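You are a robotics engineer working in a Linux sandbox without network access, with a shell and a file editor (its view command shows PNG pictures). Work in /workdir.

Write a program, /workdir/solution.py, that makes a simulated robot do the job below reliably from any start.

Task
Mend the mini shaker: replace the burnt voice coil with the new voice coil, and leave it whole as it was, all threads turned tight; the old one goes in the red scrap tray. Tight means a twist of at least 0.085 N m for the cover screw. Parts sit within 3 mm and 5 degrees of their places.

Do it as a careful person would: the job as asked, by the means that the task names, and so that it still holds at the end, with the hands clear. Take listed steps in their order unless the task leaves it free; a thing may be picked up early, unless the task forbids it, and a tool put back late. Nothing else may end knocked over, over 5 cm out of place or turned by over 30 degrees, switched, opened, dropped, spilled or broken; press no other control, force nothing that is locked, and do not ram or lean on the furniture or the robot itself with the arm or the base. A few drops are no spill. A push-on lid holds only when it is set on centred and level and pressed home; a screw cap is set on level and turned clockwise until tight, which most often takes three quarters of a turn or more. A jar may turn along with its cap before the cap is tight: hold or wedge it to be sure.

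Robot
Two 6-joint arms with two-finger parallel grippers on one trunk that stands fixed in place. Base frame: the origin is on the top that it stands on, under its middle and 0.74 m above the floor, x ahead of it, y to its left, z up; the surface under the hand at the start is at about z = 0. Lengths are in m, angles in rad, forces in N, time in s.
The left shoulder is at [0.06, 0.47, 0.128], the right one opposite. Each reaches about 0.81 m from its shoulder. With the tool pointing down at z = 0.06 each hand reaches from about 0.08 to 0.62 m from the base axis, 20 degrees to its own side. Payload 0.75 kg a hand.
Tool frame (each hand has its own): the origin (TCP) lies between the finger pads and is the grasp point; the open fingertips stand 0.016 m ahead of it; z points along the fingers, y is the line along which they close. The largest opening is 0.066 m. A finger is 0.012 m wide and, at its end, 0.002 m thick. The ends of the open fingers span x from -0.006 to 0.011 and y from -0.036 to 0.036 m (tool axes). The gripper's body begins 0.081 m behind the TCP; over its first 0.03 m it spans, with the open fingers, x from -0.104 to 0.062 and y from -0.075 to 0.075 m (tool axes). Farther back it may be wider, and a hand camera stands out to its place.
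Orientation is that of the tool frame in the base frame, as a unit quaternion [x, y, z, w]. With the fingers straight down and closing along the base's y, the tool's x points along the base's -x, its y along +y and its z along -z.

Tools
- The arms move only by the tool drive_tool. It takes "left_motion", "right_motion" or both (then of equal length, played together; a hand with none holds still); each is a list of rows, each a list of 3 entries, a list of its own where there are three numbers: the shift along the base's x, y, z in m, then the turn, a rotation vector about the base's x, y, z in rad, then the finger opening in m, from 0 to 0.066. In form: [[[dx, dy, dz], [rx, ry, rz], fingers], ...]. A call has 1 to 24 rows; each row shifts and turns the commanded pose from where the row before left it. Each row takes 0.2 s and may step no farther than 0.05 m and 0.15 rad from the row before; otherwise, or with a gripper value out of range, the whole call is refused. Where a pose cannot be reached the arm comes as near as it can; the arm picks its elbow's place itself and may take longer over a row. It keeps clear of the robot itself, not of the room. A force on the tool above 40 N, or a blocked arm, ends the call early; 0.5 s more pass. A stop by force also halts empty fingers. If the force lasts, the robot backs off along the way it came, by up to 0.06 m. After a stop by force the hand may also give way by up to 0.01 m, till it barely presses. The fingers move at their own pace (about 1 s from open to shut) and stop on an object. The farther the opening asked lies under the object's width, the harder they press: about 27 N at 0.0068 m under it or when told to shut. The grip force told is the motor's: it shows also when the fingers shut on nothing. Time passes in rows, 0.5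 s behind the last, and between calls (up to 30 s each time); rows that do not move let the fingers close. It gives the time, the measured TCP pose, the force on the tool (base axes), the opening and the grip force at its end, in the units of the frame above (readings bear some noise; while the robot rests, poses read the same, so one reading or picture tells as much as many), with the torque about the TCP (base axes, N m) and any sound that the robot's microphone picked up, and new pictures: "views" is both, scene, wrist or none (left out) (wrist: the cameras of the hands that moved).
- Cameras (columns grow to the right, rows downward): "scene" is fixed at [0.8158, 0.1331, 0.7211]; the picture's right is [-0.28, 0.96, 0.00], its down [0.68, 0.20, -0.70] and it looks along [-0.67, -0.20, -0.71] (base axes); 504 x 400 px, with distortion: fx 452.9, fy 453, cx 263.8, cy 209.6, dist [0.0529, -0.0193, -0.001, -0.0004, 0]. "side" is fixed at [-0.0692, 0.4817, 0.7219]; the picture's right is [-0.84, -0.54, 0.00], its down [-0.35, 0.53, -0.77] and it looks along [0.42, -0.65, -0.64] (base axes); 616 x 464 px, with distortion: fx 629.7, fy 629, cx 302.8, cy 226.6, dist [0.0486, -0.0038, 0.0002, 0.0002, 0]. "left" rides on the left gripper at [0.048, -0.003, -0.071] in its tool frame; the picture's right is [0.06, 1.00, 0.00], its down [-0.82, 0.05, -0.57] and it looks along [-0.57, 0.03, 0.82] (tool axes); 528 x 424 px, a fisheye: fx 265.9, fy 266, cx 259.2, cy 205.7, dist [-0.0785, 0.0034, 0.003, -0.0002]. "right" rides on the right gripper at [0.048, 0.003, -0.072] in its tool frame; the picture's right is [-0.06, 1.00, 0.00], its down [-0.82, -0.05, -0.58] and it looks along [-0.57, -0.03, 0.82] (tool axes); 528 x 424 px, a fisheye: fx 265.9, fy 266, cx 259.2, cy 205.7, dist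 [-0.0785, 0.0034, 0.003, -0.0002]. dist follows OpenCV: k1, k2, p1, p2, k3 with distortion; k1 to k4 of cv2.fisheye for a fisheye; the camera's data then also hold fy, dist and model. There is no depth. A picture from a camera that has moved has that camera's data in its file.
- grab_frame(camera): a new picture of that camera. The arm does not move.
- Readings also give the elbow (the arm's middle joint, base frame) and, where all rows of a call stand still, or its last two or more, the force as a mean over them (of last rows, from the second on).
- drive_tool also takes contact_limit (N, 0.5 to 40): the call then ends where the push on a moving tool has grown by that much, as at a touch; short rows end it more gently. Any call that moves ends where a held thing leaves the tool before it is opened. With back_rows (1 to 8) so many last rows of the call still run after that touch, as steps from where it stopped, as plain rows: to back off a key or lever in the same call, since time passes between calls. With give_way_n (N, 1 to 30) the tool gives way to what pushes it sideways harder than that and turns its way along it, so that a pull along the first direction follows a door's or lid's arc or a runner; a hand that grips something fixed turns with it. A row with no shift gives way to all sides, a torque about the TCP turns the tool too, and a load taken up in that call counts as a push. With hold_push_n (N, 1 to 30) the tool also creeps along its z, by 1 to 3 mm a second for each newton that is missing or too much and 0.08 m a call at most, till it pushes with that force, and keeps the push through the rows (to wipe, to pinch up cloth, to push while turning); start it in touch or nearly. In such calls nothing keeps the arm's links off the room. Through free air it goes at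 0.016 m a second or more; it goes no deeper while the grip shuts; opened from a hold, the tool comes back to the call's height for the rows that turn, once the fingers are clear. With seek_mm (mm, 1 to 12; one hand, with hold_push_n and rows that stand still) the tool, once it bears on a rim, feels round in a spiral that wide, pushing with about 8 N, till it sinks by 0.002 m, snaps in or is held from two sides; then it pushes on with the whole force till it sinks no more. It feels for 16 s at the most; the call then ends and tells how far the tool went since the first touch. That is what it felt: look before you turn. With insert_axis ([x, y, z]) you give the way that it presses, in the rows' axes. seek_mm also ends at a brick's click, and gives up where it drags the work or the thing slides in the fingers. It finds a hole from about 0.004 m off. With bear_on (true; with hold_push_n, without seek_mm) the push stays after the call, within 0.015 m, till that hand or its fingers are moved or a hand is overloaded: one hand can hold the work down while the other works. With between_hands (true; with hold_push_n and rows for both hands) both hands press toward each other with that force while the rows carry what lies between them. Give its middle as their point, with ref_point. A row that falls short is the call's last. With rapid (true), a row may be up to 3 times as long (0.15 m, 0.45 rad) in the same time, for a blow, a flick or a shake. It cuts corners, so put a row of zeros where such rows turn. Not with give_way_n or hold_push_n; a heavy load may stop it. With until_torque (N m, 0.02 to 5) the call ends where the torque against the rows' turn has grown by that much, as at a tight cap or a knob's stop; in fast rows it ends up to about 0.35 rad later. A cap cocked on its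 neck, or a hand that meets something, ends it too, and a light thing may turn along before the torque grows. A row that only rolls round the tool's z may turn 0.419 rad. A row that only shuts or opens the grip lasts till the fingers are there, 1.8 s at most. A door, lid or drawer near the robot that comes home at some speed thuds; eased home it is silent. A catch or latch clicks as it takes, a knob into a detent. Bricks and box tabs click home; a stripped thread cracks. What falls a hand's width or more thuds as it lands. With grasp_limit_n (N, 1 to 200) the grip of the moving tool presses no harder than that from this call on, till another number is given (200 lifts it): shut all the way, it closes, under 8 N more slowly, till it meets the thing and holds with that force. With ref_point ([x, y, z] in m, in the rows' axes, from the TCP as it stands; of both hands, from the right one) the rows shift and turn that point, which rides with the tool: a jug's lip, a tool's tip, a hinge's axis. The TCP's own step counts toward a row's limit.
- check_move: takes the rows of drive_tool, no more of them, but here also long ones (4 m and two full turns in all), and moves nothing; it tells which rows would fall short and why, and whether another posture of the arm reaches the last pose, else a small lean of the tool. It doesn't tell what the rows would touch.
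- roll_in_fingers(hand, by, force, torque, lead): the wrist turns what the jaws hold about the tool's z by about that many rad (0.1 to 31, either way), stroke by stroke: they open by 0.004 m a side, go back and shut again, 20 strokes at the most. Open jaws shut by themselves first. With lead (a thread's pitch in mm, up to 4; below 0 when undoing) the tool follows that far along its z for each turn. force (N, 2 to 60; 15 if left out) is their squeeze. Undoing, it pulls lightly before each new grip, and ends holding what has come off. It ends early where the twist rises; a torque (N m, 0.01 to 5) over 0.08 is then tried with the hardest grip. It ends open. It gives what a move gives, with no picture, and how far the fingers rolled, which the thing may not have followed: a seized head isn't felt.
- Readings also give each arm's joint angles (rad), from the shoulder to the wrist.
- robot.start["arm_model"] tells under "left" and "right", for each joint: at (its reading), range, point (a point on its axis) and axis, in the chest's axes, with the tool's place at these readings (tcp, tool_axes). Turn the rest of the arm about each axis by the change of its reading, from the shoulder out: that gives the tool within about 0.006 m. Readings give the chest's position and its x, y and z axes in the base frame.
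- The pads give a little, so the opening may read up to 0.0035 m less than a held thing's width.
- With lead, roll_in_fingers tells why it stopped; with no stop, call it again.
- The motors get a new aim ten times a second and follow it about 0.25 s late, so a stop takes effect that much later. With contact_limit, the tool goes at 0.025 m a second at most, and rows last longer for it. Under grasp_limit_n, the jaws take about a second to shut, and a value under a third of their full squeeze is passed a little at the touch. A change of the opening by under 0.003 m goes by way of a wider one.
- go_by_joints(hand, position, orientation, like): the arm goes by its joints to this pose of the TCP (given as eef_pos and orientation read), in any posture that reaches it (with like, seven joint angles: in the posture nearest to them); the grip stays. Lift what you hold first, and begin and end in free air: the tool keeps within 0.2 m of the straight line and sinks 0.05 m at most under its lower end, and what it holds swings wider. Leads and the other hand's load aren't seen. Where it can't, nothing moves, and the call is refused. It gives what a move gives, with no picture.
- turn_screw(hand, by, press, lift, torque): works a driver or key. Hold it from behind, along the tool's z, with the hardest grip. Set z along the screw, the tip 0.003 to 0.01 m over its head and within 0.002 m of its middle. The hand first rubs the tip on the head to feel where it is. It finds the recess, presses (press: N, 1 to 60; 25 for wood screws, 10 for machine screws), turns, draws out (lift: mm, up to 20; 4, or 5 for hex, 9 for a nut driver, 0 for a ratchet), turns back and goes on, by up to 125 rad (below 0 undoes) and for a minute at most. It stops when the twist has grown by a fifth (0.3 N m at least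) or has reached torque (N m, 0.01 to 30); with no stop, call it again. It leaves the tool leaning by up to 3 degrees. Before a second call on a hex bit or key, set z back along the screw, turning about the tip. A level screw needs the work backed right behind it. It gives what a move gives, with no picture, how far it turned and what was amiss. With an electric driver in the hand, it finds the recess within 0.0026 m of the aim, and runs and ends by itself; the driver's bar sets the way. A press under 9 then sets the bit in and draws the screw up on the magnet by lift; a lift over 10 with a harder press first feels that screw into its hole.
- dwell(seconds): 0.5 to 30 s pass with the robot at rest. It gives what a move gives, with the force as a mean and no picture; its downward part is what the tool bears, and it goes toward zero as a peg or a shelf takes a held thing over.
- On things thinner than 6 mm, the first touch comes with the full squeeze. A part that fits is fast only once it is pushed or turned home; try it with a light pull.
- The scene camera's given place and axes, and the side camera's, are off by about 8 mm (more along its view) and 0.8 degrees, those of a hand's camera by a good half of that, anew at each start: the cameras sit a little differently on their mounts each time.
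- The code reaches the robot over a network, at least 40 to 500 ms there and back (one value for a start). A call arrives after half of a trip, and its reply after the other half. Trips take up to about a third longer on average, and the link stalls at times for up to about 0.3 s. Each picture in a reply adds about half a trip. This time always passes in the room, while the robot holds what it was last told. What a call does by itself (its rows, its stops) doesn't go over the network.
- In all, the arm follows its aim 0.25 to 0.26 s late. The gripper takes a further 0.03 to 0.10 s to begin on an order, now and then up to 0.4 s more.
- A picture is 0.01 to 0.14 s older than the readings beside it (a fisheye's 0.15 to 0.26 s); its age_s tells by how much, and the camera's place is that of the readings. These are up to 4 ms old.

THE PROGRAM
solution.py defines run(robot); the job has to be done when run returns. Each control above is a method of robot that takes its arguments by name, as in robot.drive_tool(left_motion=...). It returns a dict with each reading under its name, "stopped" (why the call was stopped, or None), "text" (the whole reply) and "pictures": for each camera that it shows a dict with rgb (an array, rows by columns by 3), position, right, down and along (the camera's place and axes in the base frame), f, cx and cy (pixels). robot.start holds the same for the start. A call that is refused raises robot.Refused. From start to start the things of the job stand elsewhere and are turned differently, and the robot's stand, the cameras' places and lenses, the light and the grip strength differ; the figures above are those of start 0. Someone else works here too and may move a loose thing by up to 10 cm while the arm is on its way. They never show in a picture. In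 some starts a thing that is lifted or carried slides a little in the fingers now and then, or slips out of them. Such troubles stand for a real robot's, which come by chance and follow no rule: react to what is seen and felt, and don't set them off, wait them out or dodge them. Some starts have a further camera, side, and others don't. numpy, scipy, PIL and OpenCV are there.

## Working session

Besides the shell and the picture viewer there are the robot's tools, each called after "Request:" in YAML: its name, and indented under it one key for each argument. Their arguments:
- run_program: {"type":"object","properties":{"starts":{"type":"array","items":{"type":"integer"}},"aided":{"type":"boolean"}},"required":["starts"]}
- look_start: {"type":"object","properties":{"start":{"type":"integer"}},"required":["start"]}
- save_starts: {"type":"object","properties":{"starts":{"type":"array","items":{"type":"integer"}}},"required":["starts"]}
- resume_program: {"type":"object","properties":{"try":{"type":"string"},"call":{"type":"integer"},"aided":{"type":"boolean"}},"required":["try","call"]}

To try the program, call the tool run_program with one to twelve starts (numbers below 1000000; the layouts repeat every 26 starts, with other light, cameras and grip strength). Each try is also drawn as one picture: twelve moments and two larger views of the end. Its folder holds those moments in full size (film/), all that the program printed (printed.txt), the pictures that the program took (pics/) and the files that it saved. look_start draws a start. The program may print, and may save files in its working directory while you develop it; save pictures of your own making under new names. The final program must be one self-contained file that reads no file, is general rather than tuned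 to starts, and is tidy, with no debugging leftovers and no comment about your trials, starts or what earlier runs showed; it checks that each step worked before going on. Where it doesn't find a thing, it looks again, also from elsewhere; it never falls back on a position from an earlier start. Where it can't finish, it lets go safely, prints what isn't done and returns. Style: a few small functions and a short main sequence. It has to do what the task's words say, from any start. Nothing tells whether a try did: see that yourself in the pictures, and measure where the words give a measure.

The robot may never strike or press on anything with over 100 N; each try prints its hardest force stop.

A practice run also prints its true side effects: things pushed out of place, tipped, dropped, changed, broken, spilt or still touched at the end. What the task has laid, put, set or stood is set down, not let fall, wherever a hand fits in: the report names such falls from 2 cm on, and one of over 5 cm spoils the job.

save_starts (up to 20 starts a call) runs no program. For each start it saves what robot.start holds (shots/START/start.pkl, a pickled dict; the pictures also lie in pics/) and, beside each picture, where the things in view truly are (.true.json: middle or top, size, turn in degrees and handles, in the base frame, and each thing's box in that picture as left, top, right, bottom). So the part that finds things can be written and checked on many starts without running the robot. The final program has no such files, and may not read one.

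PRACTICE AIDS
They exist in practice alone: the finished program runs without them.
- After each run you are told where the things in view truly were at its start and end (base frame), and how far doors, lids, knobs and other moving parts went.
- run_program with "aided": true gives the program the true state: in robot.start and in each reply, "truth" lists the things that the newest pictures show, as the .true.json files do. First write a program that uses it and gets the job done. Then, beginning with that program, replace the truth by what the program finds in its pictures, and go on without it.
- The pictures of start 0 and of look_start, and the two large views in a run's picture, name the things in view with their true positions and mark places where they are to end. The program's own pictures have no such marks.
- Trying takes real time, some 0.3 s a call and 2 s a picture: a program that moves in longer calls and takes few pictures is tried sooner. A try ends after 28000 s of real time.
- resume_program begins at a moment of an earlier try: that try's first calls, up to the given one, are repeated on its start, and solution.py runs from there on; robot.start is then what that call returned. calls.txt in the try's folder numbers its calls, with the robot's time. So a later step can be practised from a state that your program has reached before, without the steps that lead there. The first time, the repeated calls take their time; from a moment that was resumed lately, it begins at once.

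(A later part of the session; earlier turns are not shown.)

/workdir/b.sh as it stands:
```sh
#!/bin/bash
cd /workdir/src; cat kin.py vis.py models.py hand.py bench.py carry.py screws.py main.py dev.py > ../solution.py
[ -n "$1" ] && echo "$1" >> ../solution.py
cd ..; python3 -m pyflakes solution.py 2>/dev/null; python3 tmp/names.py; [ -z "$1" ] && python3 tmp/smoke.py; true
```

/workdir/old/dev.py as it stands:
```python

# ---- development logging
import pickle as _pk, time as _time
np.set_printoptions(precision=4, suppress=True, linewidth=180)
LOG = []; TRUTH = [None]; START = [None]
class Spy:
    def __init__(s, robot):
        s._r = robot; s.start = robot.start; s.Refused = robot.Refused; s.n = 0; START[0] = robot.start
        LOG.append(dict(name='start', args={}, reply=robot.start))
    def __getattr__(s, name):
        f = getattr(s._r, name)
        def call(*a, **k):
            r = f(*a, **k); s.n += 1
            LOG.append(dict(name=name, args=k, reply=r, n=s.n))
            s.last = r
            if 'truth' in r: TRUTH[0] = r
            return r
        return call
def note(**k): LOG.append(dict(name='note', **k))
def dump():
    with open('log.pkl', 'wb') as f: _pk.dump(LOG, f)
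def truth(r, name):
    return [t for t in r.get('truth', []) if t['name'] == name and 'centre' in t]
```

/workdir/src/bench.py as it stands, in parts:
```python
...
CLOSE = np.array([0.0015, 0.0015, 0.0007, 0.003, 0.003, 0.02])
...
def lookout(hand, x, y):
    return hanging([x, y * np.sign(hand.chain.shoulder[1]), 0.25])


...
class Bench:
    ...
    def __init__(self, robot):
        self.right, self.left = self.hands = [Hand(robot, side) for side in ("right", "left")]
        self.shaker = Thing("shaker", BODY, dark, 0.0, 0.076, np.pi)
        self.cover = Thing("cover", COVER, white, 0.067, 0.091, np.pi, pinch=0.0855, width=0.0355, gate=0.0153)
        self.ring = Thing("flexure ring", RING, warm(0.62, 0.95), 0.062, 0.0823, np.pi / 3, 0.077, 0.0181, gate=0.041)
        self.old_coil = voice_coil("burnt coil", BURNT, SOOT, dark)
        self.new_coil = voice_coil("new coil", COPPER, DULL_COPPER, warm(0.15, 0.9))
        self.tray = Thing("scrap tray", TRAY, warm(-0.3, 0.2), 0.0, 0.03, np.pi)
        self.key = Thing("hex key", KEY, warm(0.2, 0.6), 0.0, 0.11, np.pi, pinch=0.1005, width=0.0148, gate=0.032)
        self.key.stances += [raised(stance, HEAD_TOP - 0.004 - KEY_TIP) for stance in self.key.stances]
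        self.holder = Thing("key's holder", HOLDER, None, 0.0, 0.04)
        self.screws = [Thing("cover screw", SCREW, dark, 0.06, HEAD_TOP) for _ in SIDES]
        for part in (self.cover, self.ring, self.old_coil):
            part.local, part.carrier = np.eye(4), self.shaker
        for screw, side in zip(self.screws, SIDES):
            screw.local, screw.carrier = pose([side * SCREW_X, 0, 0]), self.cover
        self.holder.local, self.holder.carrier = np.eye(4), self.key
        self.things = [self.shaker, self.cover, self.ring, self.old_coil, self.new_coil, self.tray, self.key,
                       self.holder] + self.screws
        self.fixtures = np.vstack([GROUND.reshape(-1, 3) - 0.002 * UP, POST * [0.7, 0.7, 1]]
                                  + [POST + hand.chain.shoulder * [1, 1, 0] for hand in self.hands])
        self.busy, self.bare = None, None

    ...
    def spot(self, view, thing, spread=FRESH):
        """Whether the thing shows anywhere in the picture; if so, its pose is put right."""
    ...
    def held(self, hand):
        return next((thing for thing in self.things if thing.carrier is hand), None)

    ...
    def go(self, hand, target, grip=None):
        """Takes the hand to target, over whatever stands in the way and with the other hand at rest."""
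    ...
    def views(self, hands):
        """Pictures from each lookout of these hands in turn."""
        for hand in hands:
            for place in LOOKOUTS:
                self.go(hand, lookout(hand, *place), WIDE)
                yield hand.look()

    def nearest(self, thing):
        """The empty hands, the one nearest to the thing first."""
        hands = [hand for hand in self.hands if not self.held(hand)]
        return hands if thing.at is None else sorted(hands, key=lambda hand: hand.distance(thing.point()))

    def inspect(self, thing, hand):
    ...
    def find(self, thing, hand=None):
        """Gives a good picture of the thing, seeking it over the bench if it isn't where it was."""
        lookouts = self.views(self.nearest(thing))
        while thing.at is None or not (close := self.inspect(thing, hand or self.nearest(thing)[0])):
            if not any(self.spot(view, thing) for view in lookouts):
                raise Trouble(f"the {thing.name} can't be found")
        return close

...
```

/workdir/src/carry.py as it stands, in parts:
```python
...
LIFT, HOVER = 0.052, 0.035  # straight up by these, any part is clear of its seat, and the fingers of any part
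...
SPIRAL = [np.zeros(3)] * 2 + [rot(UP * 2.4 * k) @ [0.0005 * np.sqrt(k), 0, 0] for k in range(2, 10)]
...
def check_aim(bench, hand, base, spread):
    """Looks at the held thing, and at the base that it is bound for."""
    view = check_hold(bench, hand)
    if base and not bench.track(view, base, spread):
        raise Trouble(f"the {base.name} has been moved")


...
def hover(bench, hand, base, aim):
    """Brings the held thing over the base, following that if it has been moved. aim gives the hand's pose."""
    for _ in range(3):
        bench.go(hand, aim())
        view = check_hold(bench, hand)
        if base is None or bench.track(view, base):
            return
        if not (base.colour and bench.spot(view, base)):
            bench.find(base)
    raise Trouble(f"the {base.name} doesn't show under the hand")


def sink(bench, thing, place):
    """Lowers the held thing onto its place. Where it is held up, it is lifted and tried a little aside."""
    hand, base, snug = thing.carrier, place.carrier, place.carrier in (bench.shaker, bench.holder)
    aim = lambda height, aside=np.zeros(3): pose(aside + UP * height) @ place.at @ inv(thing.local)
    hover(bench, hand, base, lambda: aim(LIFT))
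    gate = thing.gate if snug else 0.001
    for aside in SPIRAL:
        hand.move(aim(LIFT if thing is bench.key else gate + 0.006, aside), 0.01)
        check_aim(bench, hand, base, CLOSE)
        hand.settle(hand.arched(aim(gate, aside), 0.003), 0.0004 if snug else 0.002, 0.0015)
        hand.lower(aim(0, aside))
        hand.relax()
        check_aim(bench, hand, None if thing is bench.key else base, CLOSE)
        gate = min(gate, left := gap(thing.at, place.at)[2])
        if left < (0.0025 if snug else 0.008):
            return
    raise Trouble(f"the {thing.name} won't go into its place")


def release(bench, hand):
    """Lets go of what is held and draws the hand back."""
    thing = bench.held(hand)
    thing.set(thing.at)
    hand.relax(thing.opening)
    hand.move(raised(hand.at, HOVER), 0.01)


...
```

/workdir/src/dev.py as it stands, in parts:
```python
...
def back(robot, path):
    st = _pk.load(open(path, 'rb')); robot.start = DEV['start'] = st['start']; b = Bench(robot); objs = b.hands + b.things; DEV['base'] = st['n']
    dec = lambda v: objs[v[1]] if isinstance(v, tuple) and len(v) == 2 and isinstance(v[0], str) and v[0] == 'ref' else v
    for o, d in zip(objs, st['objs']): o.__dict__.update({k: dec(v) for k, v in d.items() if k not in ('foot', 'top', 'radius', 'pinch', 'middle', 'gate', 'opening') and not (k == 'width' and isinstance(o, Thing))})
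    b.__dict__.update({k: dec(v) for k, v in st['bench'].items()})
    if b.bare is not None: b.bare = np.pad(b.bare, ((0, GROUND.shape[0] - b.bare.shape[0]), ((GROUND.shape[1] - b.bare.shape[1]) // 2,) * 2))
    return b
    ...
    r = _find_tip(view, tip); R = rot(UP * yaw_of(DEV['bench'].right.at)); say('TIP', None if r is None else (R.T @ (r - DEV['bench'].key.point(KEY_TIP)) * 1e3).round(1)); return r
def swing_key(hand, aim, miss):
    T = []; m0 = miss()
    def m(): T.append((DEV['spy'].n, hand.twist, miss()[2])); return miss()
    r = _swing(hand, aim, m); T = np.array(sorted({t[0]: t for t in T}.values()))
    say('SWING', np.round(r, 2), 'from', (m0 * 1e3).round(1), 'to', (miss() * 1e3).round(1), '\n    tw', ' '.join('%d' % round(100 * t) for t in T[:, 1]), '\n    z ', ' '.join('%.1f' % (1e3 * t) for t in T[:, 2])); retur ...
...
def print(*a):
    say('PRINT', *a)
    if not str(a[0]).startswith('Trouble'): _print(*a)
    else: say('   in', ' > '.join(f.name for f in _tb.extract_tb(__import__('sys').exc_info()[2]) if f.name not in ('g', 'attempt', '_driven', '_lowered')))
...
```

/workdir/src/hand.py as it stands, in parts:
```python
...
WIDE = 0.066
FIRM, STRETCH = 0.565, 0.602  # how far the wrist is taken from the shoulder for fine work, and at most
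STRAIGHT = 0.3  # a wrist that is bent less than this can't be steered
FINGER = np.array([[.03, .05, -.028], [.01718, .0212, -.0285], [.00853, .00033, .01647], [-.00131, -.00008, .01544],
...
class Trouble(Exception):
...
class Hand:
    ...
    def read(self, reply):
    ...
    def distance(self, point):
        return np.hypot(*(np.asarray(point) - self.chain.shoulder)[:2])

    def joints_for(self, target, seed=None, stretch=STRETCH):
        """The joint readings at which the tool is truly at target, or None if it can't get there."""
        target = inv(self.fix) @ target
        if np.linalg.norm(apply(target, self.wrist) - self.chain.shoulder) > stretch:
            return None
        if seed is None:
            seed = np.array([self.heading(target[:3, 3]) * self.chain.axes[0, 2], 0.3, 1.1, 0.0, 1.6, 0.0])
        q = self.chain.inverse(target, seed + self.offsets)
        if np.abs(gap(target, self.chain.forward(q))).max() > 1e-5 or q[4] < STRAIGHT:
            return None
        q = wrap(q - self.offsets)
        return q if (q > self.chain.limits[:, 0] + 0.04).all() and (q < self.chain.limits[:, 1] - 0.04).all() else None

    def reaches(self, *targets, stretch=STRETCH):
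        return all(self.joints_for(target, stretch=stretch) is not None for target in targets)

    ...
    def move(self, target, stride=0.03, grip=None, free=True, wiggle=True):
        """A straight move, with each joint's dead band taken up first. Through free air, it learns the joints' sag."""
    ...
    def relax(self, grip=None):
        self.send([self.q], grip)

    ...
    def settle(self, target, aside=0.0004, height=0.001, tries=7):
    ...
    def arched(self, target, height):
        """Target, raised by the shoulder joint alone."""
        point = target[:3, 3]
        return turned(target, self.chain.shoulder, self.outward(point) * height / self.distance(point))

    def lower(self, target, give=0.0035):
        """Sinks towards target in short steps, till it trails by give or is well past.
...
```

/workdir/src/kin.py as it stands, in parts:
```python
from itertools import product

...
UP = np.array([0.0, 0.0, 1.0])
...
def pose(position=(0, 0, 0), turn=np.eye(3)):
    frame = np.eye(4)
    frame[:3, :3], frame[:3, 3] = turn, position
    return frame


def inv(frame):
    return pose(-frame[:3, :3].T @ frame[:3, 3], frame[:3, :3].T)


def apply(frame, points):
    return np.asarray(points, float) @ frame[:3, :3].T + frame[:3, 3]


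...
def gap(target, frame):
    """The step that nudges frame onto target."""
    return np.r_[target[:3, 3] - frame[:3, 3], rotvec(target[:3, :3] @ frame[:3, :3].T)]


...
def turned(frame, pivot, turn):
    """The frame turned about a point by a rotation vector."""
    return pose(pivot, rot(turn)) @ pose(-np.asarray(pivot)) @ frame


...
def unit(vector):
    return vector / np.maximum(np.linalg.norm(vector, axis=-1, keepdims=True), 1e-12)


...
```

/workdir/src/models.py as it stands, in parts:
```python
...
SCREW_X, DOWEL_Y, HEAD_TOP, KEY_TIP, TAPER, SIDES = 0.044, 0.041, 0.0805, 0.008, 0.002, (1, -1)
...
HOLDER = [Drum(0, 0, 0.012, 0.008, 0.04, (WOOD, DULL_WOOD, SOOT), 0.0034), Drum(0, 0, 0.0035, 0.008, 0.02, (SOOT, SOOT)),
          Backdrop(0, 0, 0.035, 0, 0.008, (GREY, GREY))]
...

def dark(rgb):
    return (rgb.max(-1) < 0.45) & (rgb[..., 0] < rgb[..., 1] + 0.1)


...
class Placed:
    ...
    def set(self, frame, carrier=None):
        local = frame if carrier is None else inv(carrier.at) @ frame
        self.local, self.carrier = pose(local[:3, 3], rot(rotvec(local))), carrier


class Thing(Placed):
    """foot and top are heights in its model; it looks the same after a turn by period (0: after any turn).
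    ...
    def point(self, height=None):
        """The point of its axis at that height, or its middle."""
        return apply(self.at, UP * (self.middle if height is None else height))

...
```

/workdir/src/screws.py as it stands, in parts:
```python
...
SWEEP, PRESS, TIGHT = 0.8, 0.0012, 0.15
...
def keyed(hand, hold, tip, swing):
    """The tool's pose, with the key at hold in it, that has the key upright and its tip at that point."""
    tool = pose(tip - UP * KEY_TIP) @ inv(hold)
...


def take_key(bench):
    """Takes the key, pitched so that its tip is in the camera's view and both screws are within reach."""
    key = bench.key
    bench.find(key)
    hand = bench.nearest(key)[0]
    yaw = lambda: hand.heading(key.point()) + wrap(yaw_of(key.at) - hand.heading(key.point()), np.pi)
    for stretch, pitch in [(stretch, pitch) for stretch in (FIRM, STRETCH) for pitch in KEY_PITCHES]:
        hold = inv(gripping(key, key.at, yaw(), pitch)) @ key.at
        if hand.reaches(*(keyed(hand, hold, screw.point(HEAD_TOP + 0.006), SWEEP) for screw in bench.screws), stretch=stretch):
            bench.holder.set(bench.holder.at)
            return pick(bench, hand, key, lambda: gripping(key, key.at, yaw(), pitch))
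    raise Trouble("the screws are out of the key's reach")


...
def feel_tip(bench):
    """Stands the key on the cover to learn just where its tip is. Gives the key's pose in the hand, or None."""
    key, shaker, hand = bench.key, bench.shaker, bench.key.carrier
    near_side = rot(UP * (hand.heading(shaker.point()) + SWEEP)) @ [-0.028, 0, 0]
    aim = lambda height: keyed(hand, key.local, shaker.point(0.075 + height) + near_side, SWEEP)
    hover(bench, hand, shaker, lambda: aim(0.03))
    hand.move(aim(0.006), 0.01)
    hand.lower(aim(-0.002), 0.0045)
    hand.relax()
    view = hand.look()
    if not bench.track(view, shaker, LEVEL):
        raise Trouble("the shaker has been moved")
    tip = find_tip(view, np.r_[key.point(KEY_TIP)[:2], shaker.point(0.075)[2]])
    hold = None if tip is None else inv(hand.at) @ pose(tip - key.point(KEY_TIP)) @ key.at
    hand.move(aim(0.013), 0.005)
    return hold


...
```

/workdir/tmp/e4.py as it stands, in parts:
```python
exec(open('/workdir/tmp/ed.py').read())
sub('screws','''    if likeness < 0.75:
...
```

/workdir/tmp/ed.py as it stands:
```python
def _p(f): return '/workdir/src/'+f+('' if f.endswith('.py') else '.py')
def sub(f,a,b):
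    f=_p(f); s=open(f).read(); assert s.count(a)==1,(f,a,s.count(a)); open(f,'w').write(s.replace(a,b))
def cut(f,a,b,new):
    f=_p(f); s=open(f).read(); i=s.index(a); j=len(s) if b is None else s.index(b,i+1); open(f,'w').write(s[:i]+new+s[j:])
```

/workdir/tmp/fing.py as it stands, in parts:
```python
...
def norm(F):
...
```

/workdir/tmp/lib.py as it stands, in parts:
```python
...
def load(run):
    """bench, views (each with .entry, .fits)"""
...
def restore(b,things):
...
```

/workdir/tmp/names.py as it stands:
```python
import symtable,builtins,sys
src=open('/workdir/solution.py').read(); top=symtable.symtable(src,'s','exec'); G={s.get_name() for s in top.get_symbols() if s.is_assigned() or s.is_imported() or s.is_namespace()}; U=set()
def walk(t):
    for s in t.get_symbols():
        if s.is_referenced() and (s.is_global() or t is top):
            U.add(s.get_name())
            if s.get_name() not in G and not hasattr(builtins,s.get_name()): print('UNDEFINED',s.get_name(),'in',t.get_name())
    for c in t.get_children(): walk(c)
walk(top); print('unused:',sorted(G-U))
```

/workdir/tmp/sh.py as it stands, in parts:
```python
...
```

```bash
cd /workdir && cat > tmp/e1.py <<'EOF'
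exec(open('/workdir/tmp/ed.py').read())
# hysteresis on the wrist's bend
sub('hand','STRAIGHT = 0.3  # a wrist that is bent less than this can\'t be steered','BENT, STRAIGHT = 0.3, 0.12  # how far the wrist is kept bent in plans, and at least; a straight one can\'t be steered')
sub('hand','def joints_for(self, target, seed=None, stretch=STRETCH):','def joints_for(self, target, seed=None, stretch=STRETCH, bend=STRAIGHT):')
sub('hand','or q[4] < STRAIGHT:','or q[4] < bend:')
sub('hand','self.joints_for(target, stretch=stretch) is not None','self.joints_for(target, None, stretch, BENT) is not None')
# the key
sub('screws','''        if hand.reaches(*(keyed(hand, hold, screw.point(HEAD_TOP + 0.006), SWEEP) for screw in bench.screws), stretch=stretch):
''','''        swung = [keyed(hand, hold, screw.point(HEAD_TOP + 0.006), SWEEP) for screw in bench.screws]
        if hand.reaches(*swung, stretch=stretch) and hand.reaches(key.at @ inv(hold)):
''')
cut('screws','    hold = None if tip is None','def swing_key','''    if tip is not None:
        pinch = key.point(key.pinch)
        frame = turned(key.at, pinch, np.cross(unit(key.point(KEY_TIP) - pinch), unit(tip - pinch)))
        key.set(pose(tip - apply(frame, UP * KEY_TIP)) @ frame, hand)
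    hand.move(aim(0.013), 0.005)
    return None if tip is None else key.local


''')
# the holder can be sought, also by a hand that holds something
sub('models','''def dark(rgb):''','''def wooden(rgb):
    red, green, blue = np.moveaxis(rgb, -1, 0)
    return (red - blue > 0.07 * (red + blue + 0.1)) & (green > 0.45 * blue + 0.55 * red) & (green < 1.03 * red)


def dark(rgb):''')
sub('bench','Thing("key\'s holder", HOLDER, None, 0.0, 0.04)','Thing("key\'s holder", HOLDER, wooden, 0.0, 0.04)')
sub('bench','''                self.go(hand, lookout(hand, *place), WIDE)''','''                self.go(hand, lookout(hand, *place), None if self.held(hand) else WIDE)''')
sub('bench','''        """The empty hands, the one nearest to the thing first."""
        hands = [hand for hand in self.hands if not self.held(hand)]
        return hands if thing.at is None else sorted(hands, key=lambda hand: hand.distance(thing.point()))
''','''        """The hands, the one nearest to the thing first."""
        return self.hands if thing.at is None else sorted(self.hands, key=lambda hand: hand.distance(thing.point()))

    def seek(self, thing, views):
        """Goes through the pictures till one shows the thing."""
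        if not any(self.spot(view, thing) for view in views):
            raise Trouble(f"the {thing.name} can't be found")
''')
sub('bench','''            if not any(self.spot(view, thing) for view in lookouts):
                raise Trouble(f"the {thing.name} can't be found")
''','''            self.seek(thing, lookouts)
''')
sub('carry','''        if not (base.colour and bench.spot(view, base)):
            bench.find(base)
''','''        bench.seek(base, chain([view], bench.views(bench.nearest(base))))
''')
sub('kin','from itertools import product','from itertools import chain, product')
EOF
python3 tmp/e1.py && grep -n "chain" src/*.py | grep -v "self.chain\|hand.chain\|^src/t[0-9]\|dev.py" ; ./b.sh; cat tmp/lib.py | head -50
```

```text
src/carry.py:77:        bench.seek(base, chain([view], bench.views(bench.nearest(base))))
src/kin.py:1:from itertools import chain, product
unused: ['DOWEL_Y', 'last', 'omit', 'resume', 'truth']
Not done: finding the shaker, looking over the bench, undoing the first screw, undoing the second screw, taking the cover off, taking the flexure ring out, scrapping the burnt coil, fitting the new coil, fitting the flexure ring, fitting the cover, running the first screw in, running the second screw in, tightening the first screw, tightening the second screw, putting the key back.
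screw, undoing the second screw, taking the cover off, taking the flexure ring out, scrapping the burnt coil, fitting the new coil, fitting the flexure ring, fitting the cover, running the first screw in, running the second screw in, tightening the first screw, tightening the second screw, putting the key back.
[30 0] END cpu 5

import pickle,sys,glob,json,os
from PIL import Image
for f in ('kin','vis','models','hand','bench'): exec(open(f'/workdir/src/{f}.py').read())
np.set_printoptions(precision=2, suppress=True, linewidth=200)
def mm(g): return np.r_[g[:3]*1e3, np.degrees(g[3:])].round(1)
class _R: start=pickle.load(open('/workdir/shots/0/start.pkl','rb'))
def load(run):
    """bench, views (each with .entry, .fits)"""
    run=run if run.startswith('/') else '/workdir/runs/'+run
    L=pickle.load(open(run+'/log.pkl','rb')); b=Bench(_R); V=[]
    files=sorted((f for f in glob.glob(run+'/pics/*.json') if not os.path.basename(f).startswith('000') and 'true' not in f), key=lambda f:int(os.path.basename(f).split('_')[0]))
    looks=[e for e in L if e['name']=='look']; files=files[-len(looks):]
    for e,f in zip(looks,files):
        d=json.load(open(f)); d['rgb']=np.array(Image.open(f[:-4]+'png').convert('RGB')); v=View(d); v.entry=e; v.n=e['n']; v.file=f
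        v.fits=[x for x in L if x['name']=='fit' and x['n']==e['n']]
        h=b.right if e['side']=='right' else b.left; h.mount=e['mount']; h.width=e['width']; h.mask(v)
        v.frame=v.fits[0]['view'] if v.fits else e['at']@e['mount']; V.append(v)
    return b,V
def restore(b,things):
    for t,(f,c) in zip(b.things,things): t.local=f; t.carrier=None if c is None else b.things[c]
def draw(v,pts=(),box=None,sc=1,shade=True):
    rgb=v.rgb.copy()
    if shade: rgb[v.hidden]=rgb[v.hidden]*.7+[0,0,.3]
    im=cv2.resize((rgb[:,:,::-1].clip(0,1)*255).astype(np.uint8),None,fx=sc,fy=sc,interpolation=cv2.INTER_CUBIC if sc>1 else cv2.INTER_AREA)
    for p,c in pts:
        for q in p: cv2.circle(im,tuple(np.round((q+.5)*sc-.5).astype(int)),1 if sc>1.5 else 0,c,-1)
    if box is not None:
        im=cv2.copyMakeBorder(im,1500,1500,1500,1500,cv2.BORDER_CONSTANT); b=(np.array(box)*sc+1500).astype(int); im=im[b[1]:b[3],b[0]:b[2]].copy()
    cv2.putText(im,str(v.n),(3,14),0,.5,(0,255,255),1)
    return im
def show(b,v,t,frame,half=90,sc=2):
    t.set(frame,t.carrier); cam=inv(v.frame); w=[t]+[b.cover]*(b.cover.carrier is t); m=sum((p.fallen if frame[2,2]<.5 else p.solids for p in w),[]); others=[(o.solids,cam@o.at) for o in b.things if o.at is not None and o not in w]
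    P,px,N,ch=outline(v,m,cam@frame,others); off,st=find_edges(v,px,N,ch,2); c=np.round(v.project(apply(frame,UP*t.middle))).clip(0,528)
    ok=(st>.25)&(abs(off)<.8)
    return draw(v,[(px[ok],(0,255,0)),(px[~ok],(0,0,255))],None if half is None else np.r_[c-half,c+half],sc)
def showfit(b,v,f,half=90,sc=2):
    restore(b,f['things']); t=b.things[f['thing']]
    im=show(b,v,t,f['after'],half,sc); cv2.putText(im,'%s %.2f'%(t.name,f['share']),(45,14),0,.5,(0,255,255),1); return im
def sheet(ims,cols,name='/workdir/tmp/m.png'):
    h=max(i.shape[0] for i in ims); w=max(i.shape[1] for i in ims); W=np.zeros((h*((len(ims)+cols-1)//cols),w*cols,3),np.uint8)
    for j,i in enumerate(ims): W[j//cols*h:j//cols*h+i.shape[0],j%cols*w:j%cols*w+i.shape[1]]=i
    cv2.imwrite(name,W)
```

```bash
cd /workdir && cat > tmp/h1.py <<'EOF'
exec(open('/workdir/tmp/lib.py').read())
for run in ('044_start56','044_start47','044_start60','044_start30','044_start62','044_start54'):
    b,V=load(run); out=[]
    for v in V:
        fs=[f for f in v.fits if f['thing']==7]
        if not fs: continue
        f=fs[-1]; restore(b,f['things']); p=apply(f['after'],UP*.02)
        ok=b.spot(v,b.holder)
        out.append('%d:%.2f/%s'%(v.n,f['share'],'%.1f'%(np.linalg.norm(b.holder.point()-p)*1e3) if ok else '-'))
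    print(run,' '.join(out))
EOF
python3 tmp/h1.py; python3 tmp/sh.py 110 2 044_start56:538:7 044_start56:575:7 044_start56:591:7 044_start56:521:7
```

```text
044_start56 398:0.92/0.1 400:1.00/- 425:1.00/0.6 427:1.00/- 442:1.00/- 463:1.00/- 465:1.00/- 483:1.00/- 485:1.00/- 494:1.00/- 516:1.00/- 520:0.00/- 527:1.00/- 529:1.00/- 538:0.00/- 542:1.00/- 544:1.00/- 557:1.00/- 573:1.00/- 575:0.00/- 577:1.00/- 579:1.00/- 591:0.00/- 595:1.00/- 597:0.00/- 601:0.00/- 608:1.00/- 610:0.00/- 614:1.00/- 616:0.00/- 620:0.00/- 627:1.00/- 629:0.00/- 633:1.00/- 635:0.00/-
044_start47 297:0.97/0.1 299:0.96/-
044_start60 204:0.91/- 206:0.89/-
044_start30 206:0.99/- 208:1.00/0.2
044_start62 244:0.96/- 246:0.97/-
044_start54 144:0.97/- 146:0.94/0.1
```

View /workdir/tmp/m.png

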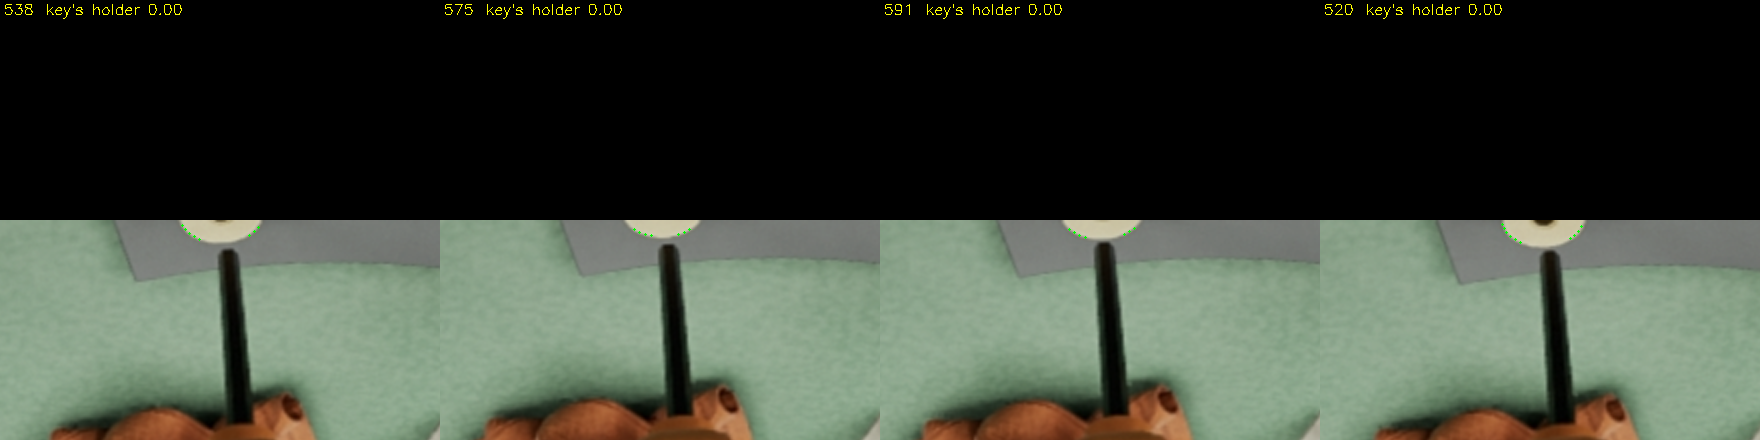

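```bash
cd /workdir && cat > tmp/e2.py <<'EOF'
exec(open('/workdir/tmp/ed.py').read())
cut('carry','def sink(','def release(','''def sink(bench, thing, place):
    """Lowers the held thing onto its place. Where it is held up, it is lifted and tried a little aside.

    The key's holder shows only from some way back.
    """
    hand, base, snug = thing.carrier, place.carrier, place.carrier in (bench.shaker, bench.holder)
    aim = lambda height, aside=np.zeros(3): pose(aside + UP * height) @ place.at @ inv(thing.local)
    shows, gate = base is not bench.holder, thing.gate if snug else 0.001
    hover(bench, hand, base, lambda: aim(LIFT) if shows else aim(gate) @ pose(-HOVER * UP))
    for aside in SPIRAL:
        hand.move(aim(gate + 0.006, aside), 0.01)
        if shows:
            check_aim(bench, hand, base, CLOSE)
        hand.settle(hand.arched(aim(gate, aside), 0.003), 0.0004 if snug else 0.002, 0.0015)
        hand.lower(aim(0, aside))
        hand.relax()
        check_aim(bench, hand, base if shows else None, CLOSE)
        gate = min(gate, left := gap(thing.at, place.at)[2])
        if left < (0.0025 if snug else 0.008):
            return
    raise Trouble(f"the {thing.name} won't go into its place")


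''')
EOF
python3 tmp/e2.py; ./b.sh >/dev/null; for s in 55 58 54; do echo == $s; grep -v "fit \|gauge" runs/041_start$s/say.txt | sed -n '/STEP 7/,/STEP 8/p' | cut -c1-150 | head -14; done; python3 tmp/sh.py 0 1 041_start55:336 041_start58:320 041_start54:306
```

```text
== 55
[332 520] STEP 7 bring
[336 526] sits new coil -> False
[347 542] pick new coil -> None
[358 560] lowered from [-0.1 -1.1 11.1] miss [ 0.3  0.9 -2.7  0.2 -0.2 -0.1]
[360 564] set_down -> None
[360 564] stand_up new coil -> None
[364 568] sits new coil -> False
[375 583] pick new coil -> None
[375 583] PRINT Trouble: there is no room for the new coil.
[375 583]    in bring > stand_up > set_down
[387 602] lowered from [-1.2 -0.1 11.3] miss [ 0.6  0.1 -2.9 -0.2 -0.2 -0.2]
[389 605] set_down -> None
[389 605] recover -> None
[393 610] sits new coil -> False
== 58
[315 599] STEP 7 bring
[319 606] sits new coil -> False
[330 626] pick new coil -> None
[330 626] PRINT Trouble: there is no room for the new coil.
[330 626]    in bring > stand_up > set_down
[332 631] PRINT Trouble: there is no room for the new coil.
[332 631]    in recover > set_down
[334 635] PRINT Trouble: there is no room for the new coil.
[334 635]    in recover > set_down
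[336 639] PRINT Trouble: there is no room for the new coil.
[336 639]    in recover > set_down
[338 642] PRINT Trouble: there is no room for the new coil.
[338 642]    in recover > set_down
[340 645] PRINT Trouble: there is no room for the new coil.
== 54
[297 517] STEP 7 bring
[302 526] sits new coil -> False
[313 546] pick new coil -> None
[326 573] lowered from [ 0.5  1.  13.8] miss [ 0.3  0.6 -1.6  0.3  0.1 -0.4]
[328 576] set_down -> None
[328 576] stand_up new coil -> None
[333 589] sits new coil -> False
[333 589] plan new coil -> ('right', array([0.31, 0.  , 0.67]))
[348 612] pick new coil -> None
[369 644] lowered from [ 1.3  1.3 17.8] miss [-0.3 -0.1 -0.9  0.1  0.1 -0.4]
[371 645] sink new coil -> None
[374 650] sits new coil -> True
[374 650] KEPT 8 374
[374 650] STEP 8 bring
```

View /workdir/tmp/m.png

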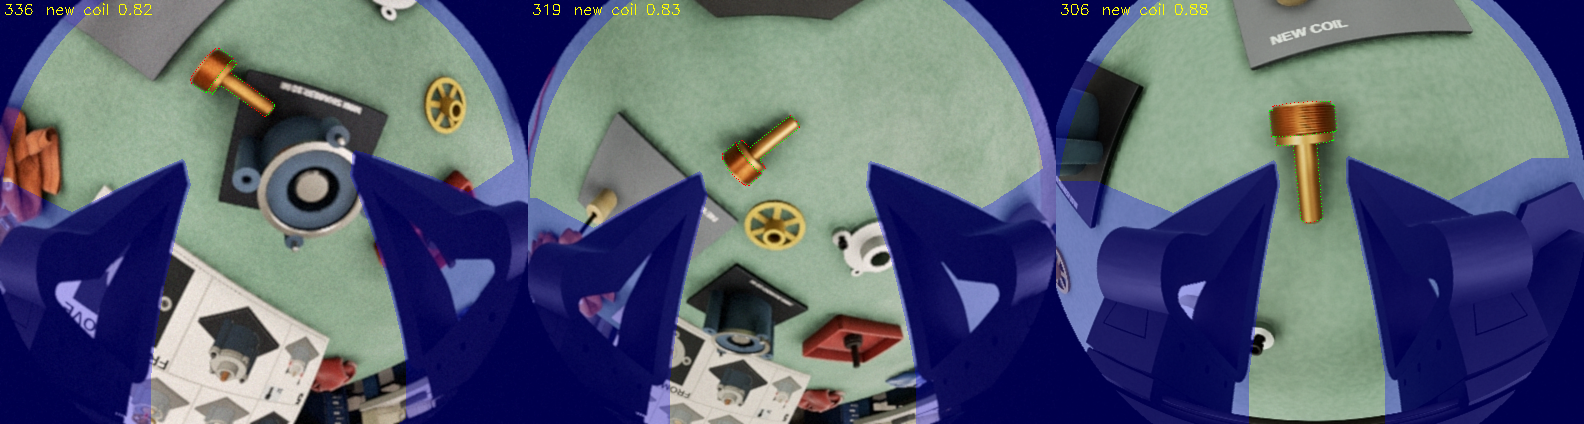

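```bash
cd /workdir && ./b.sh | tail -1
```

```text
(no output)
```

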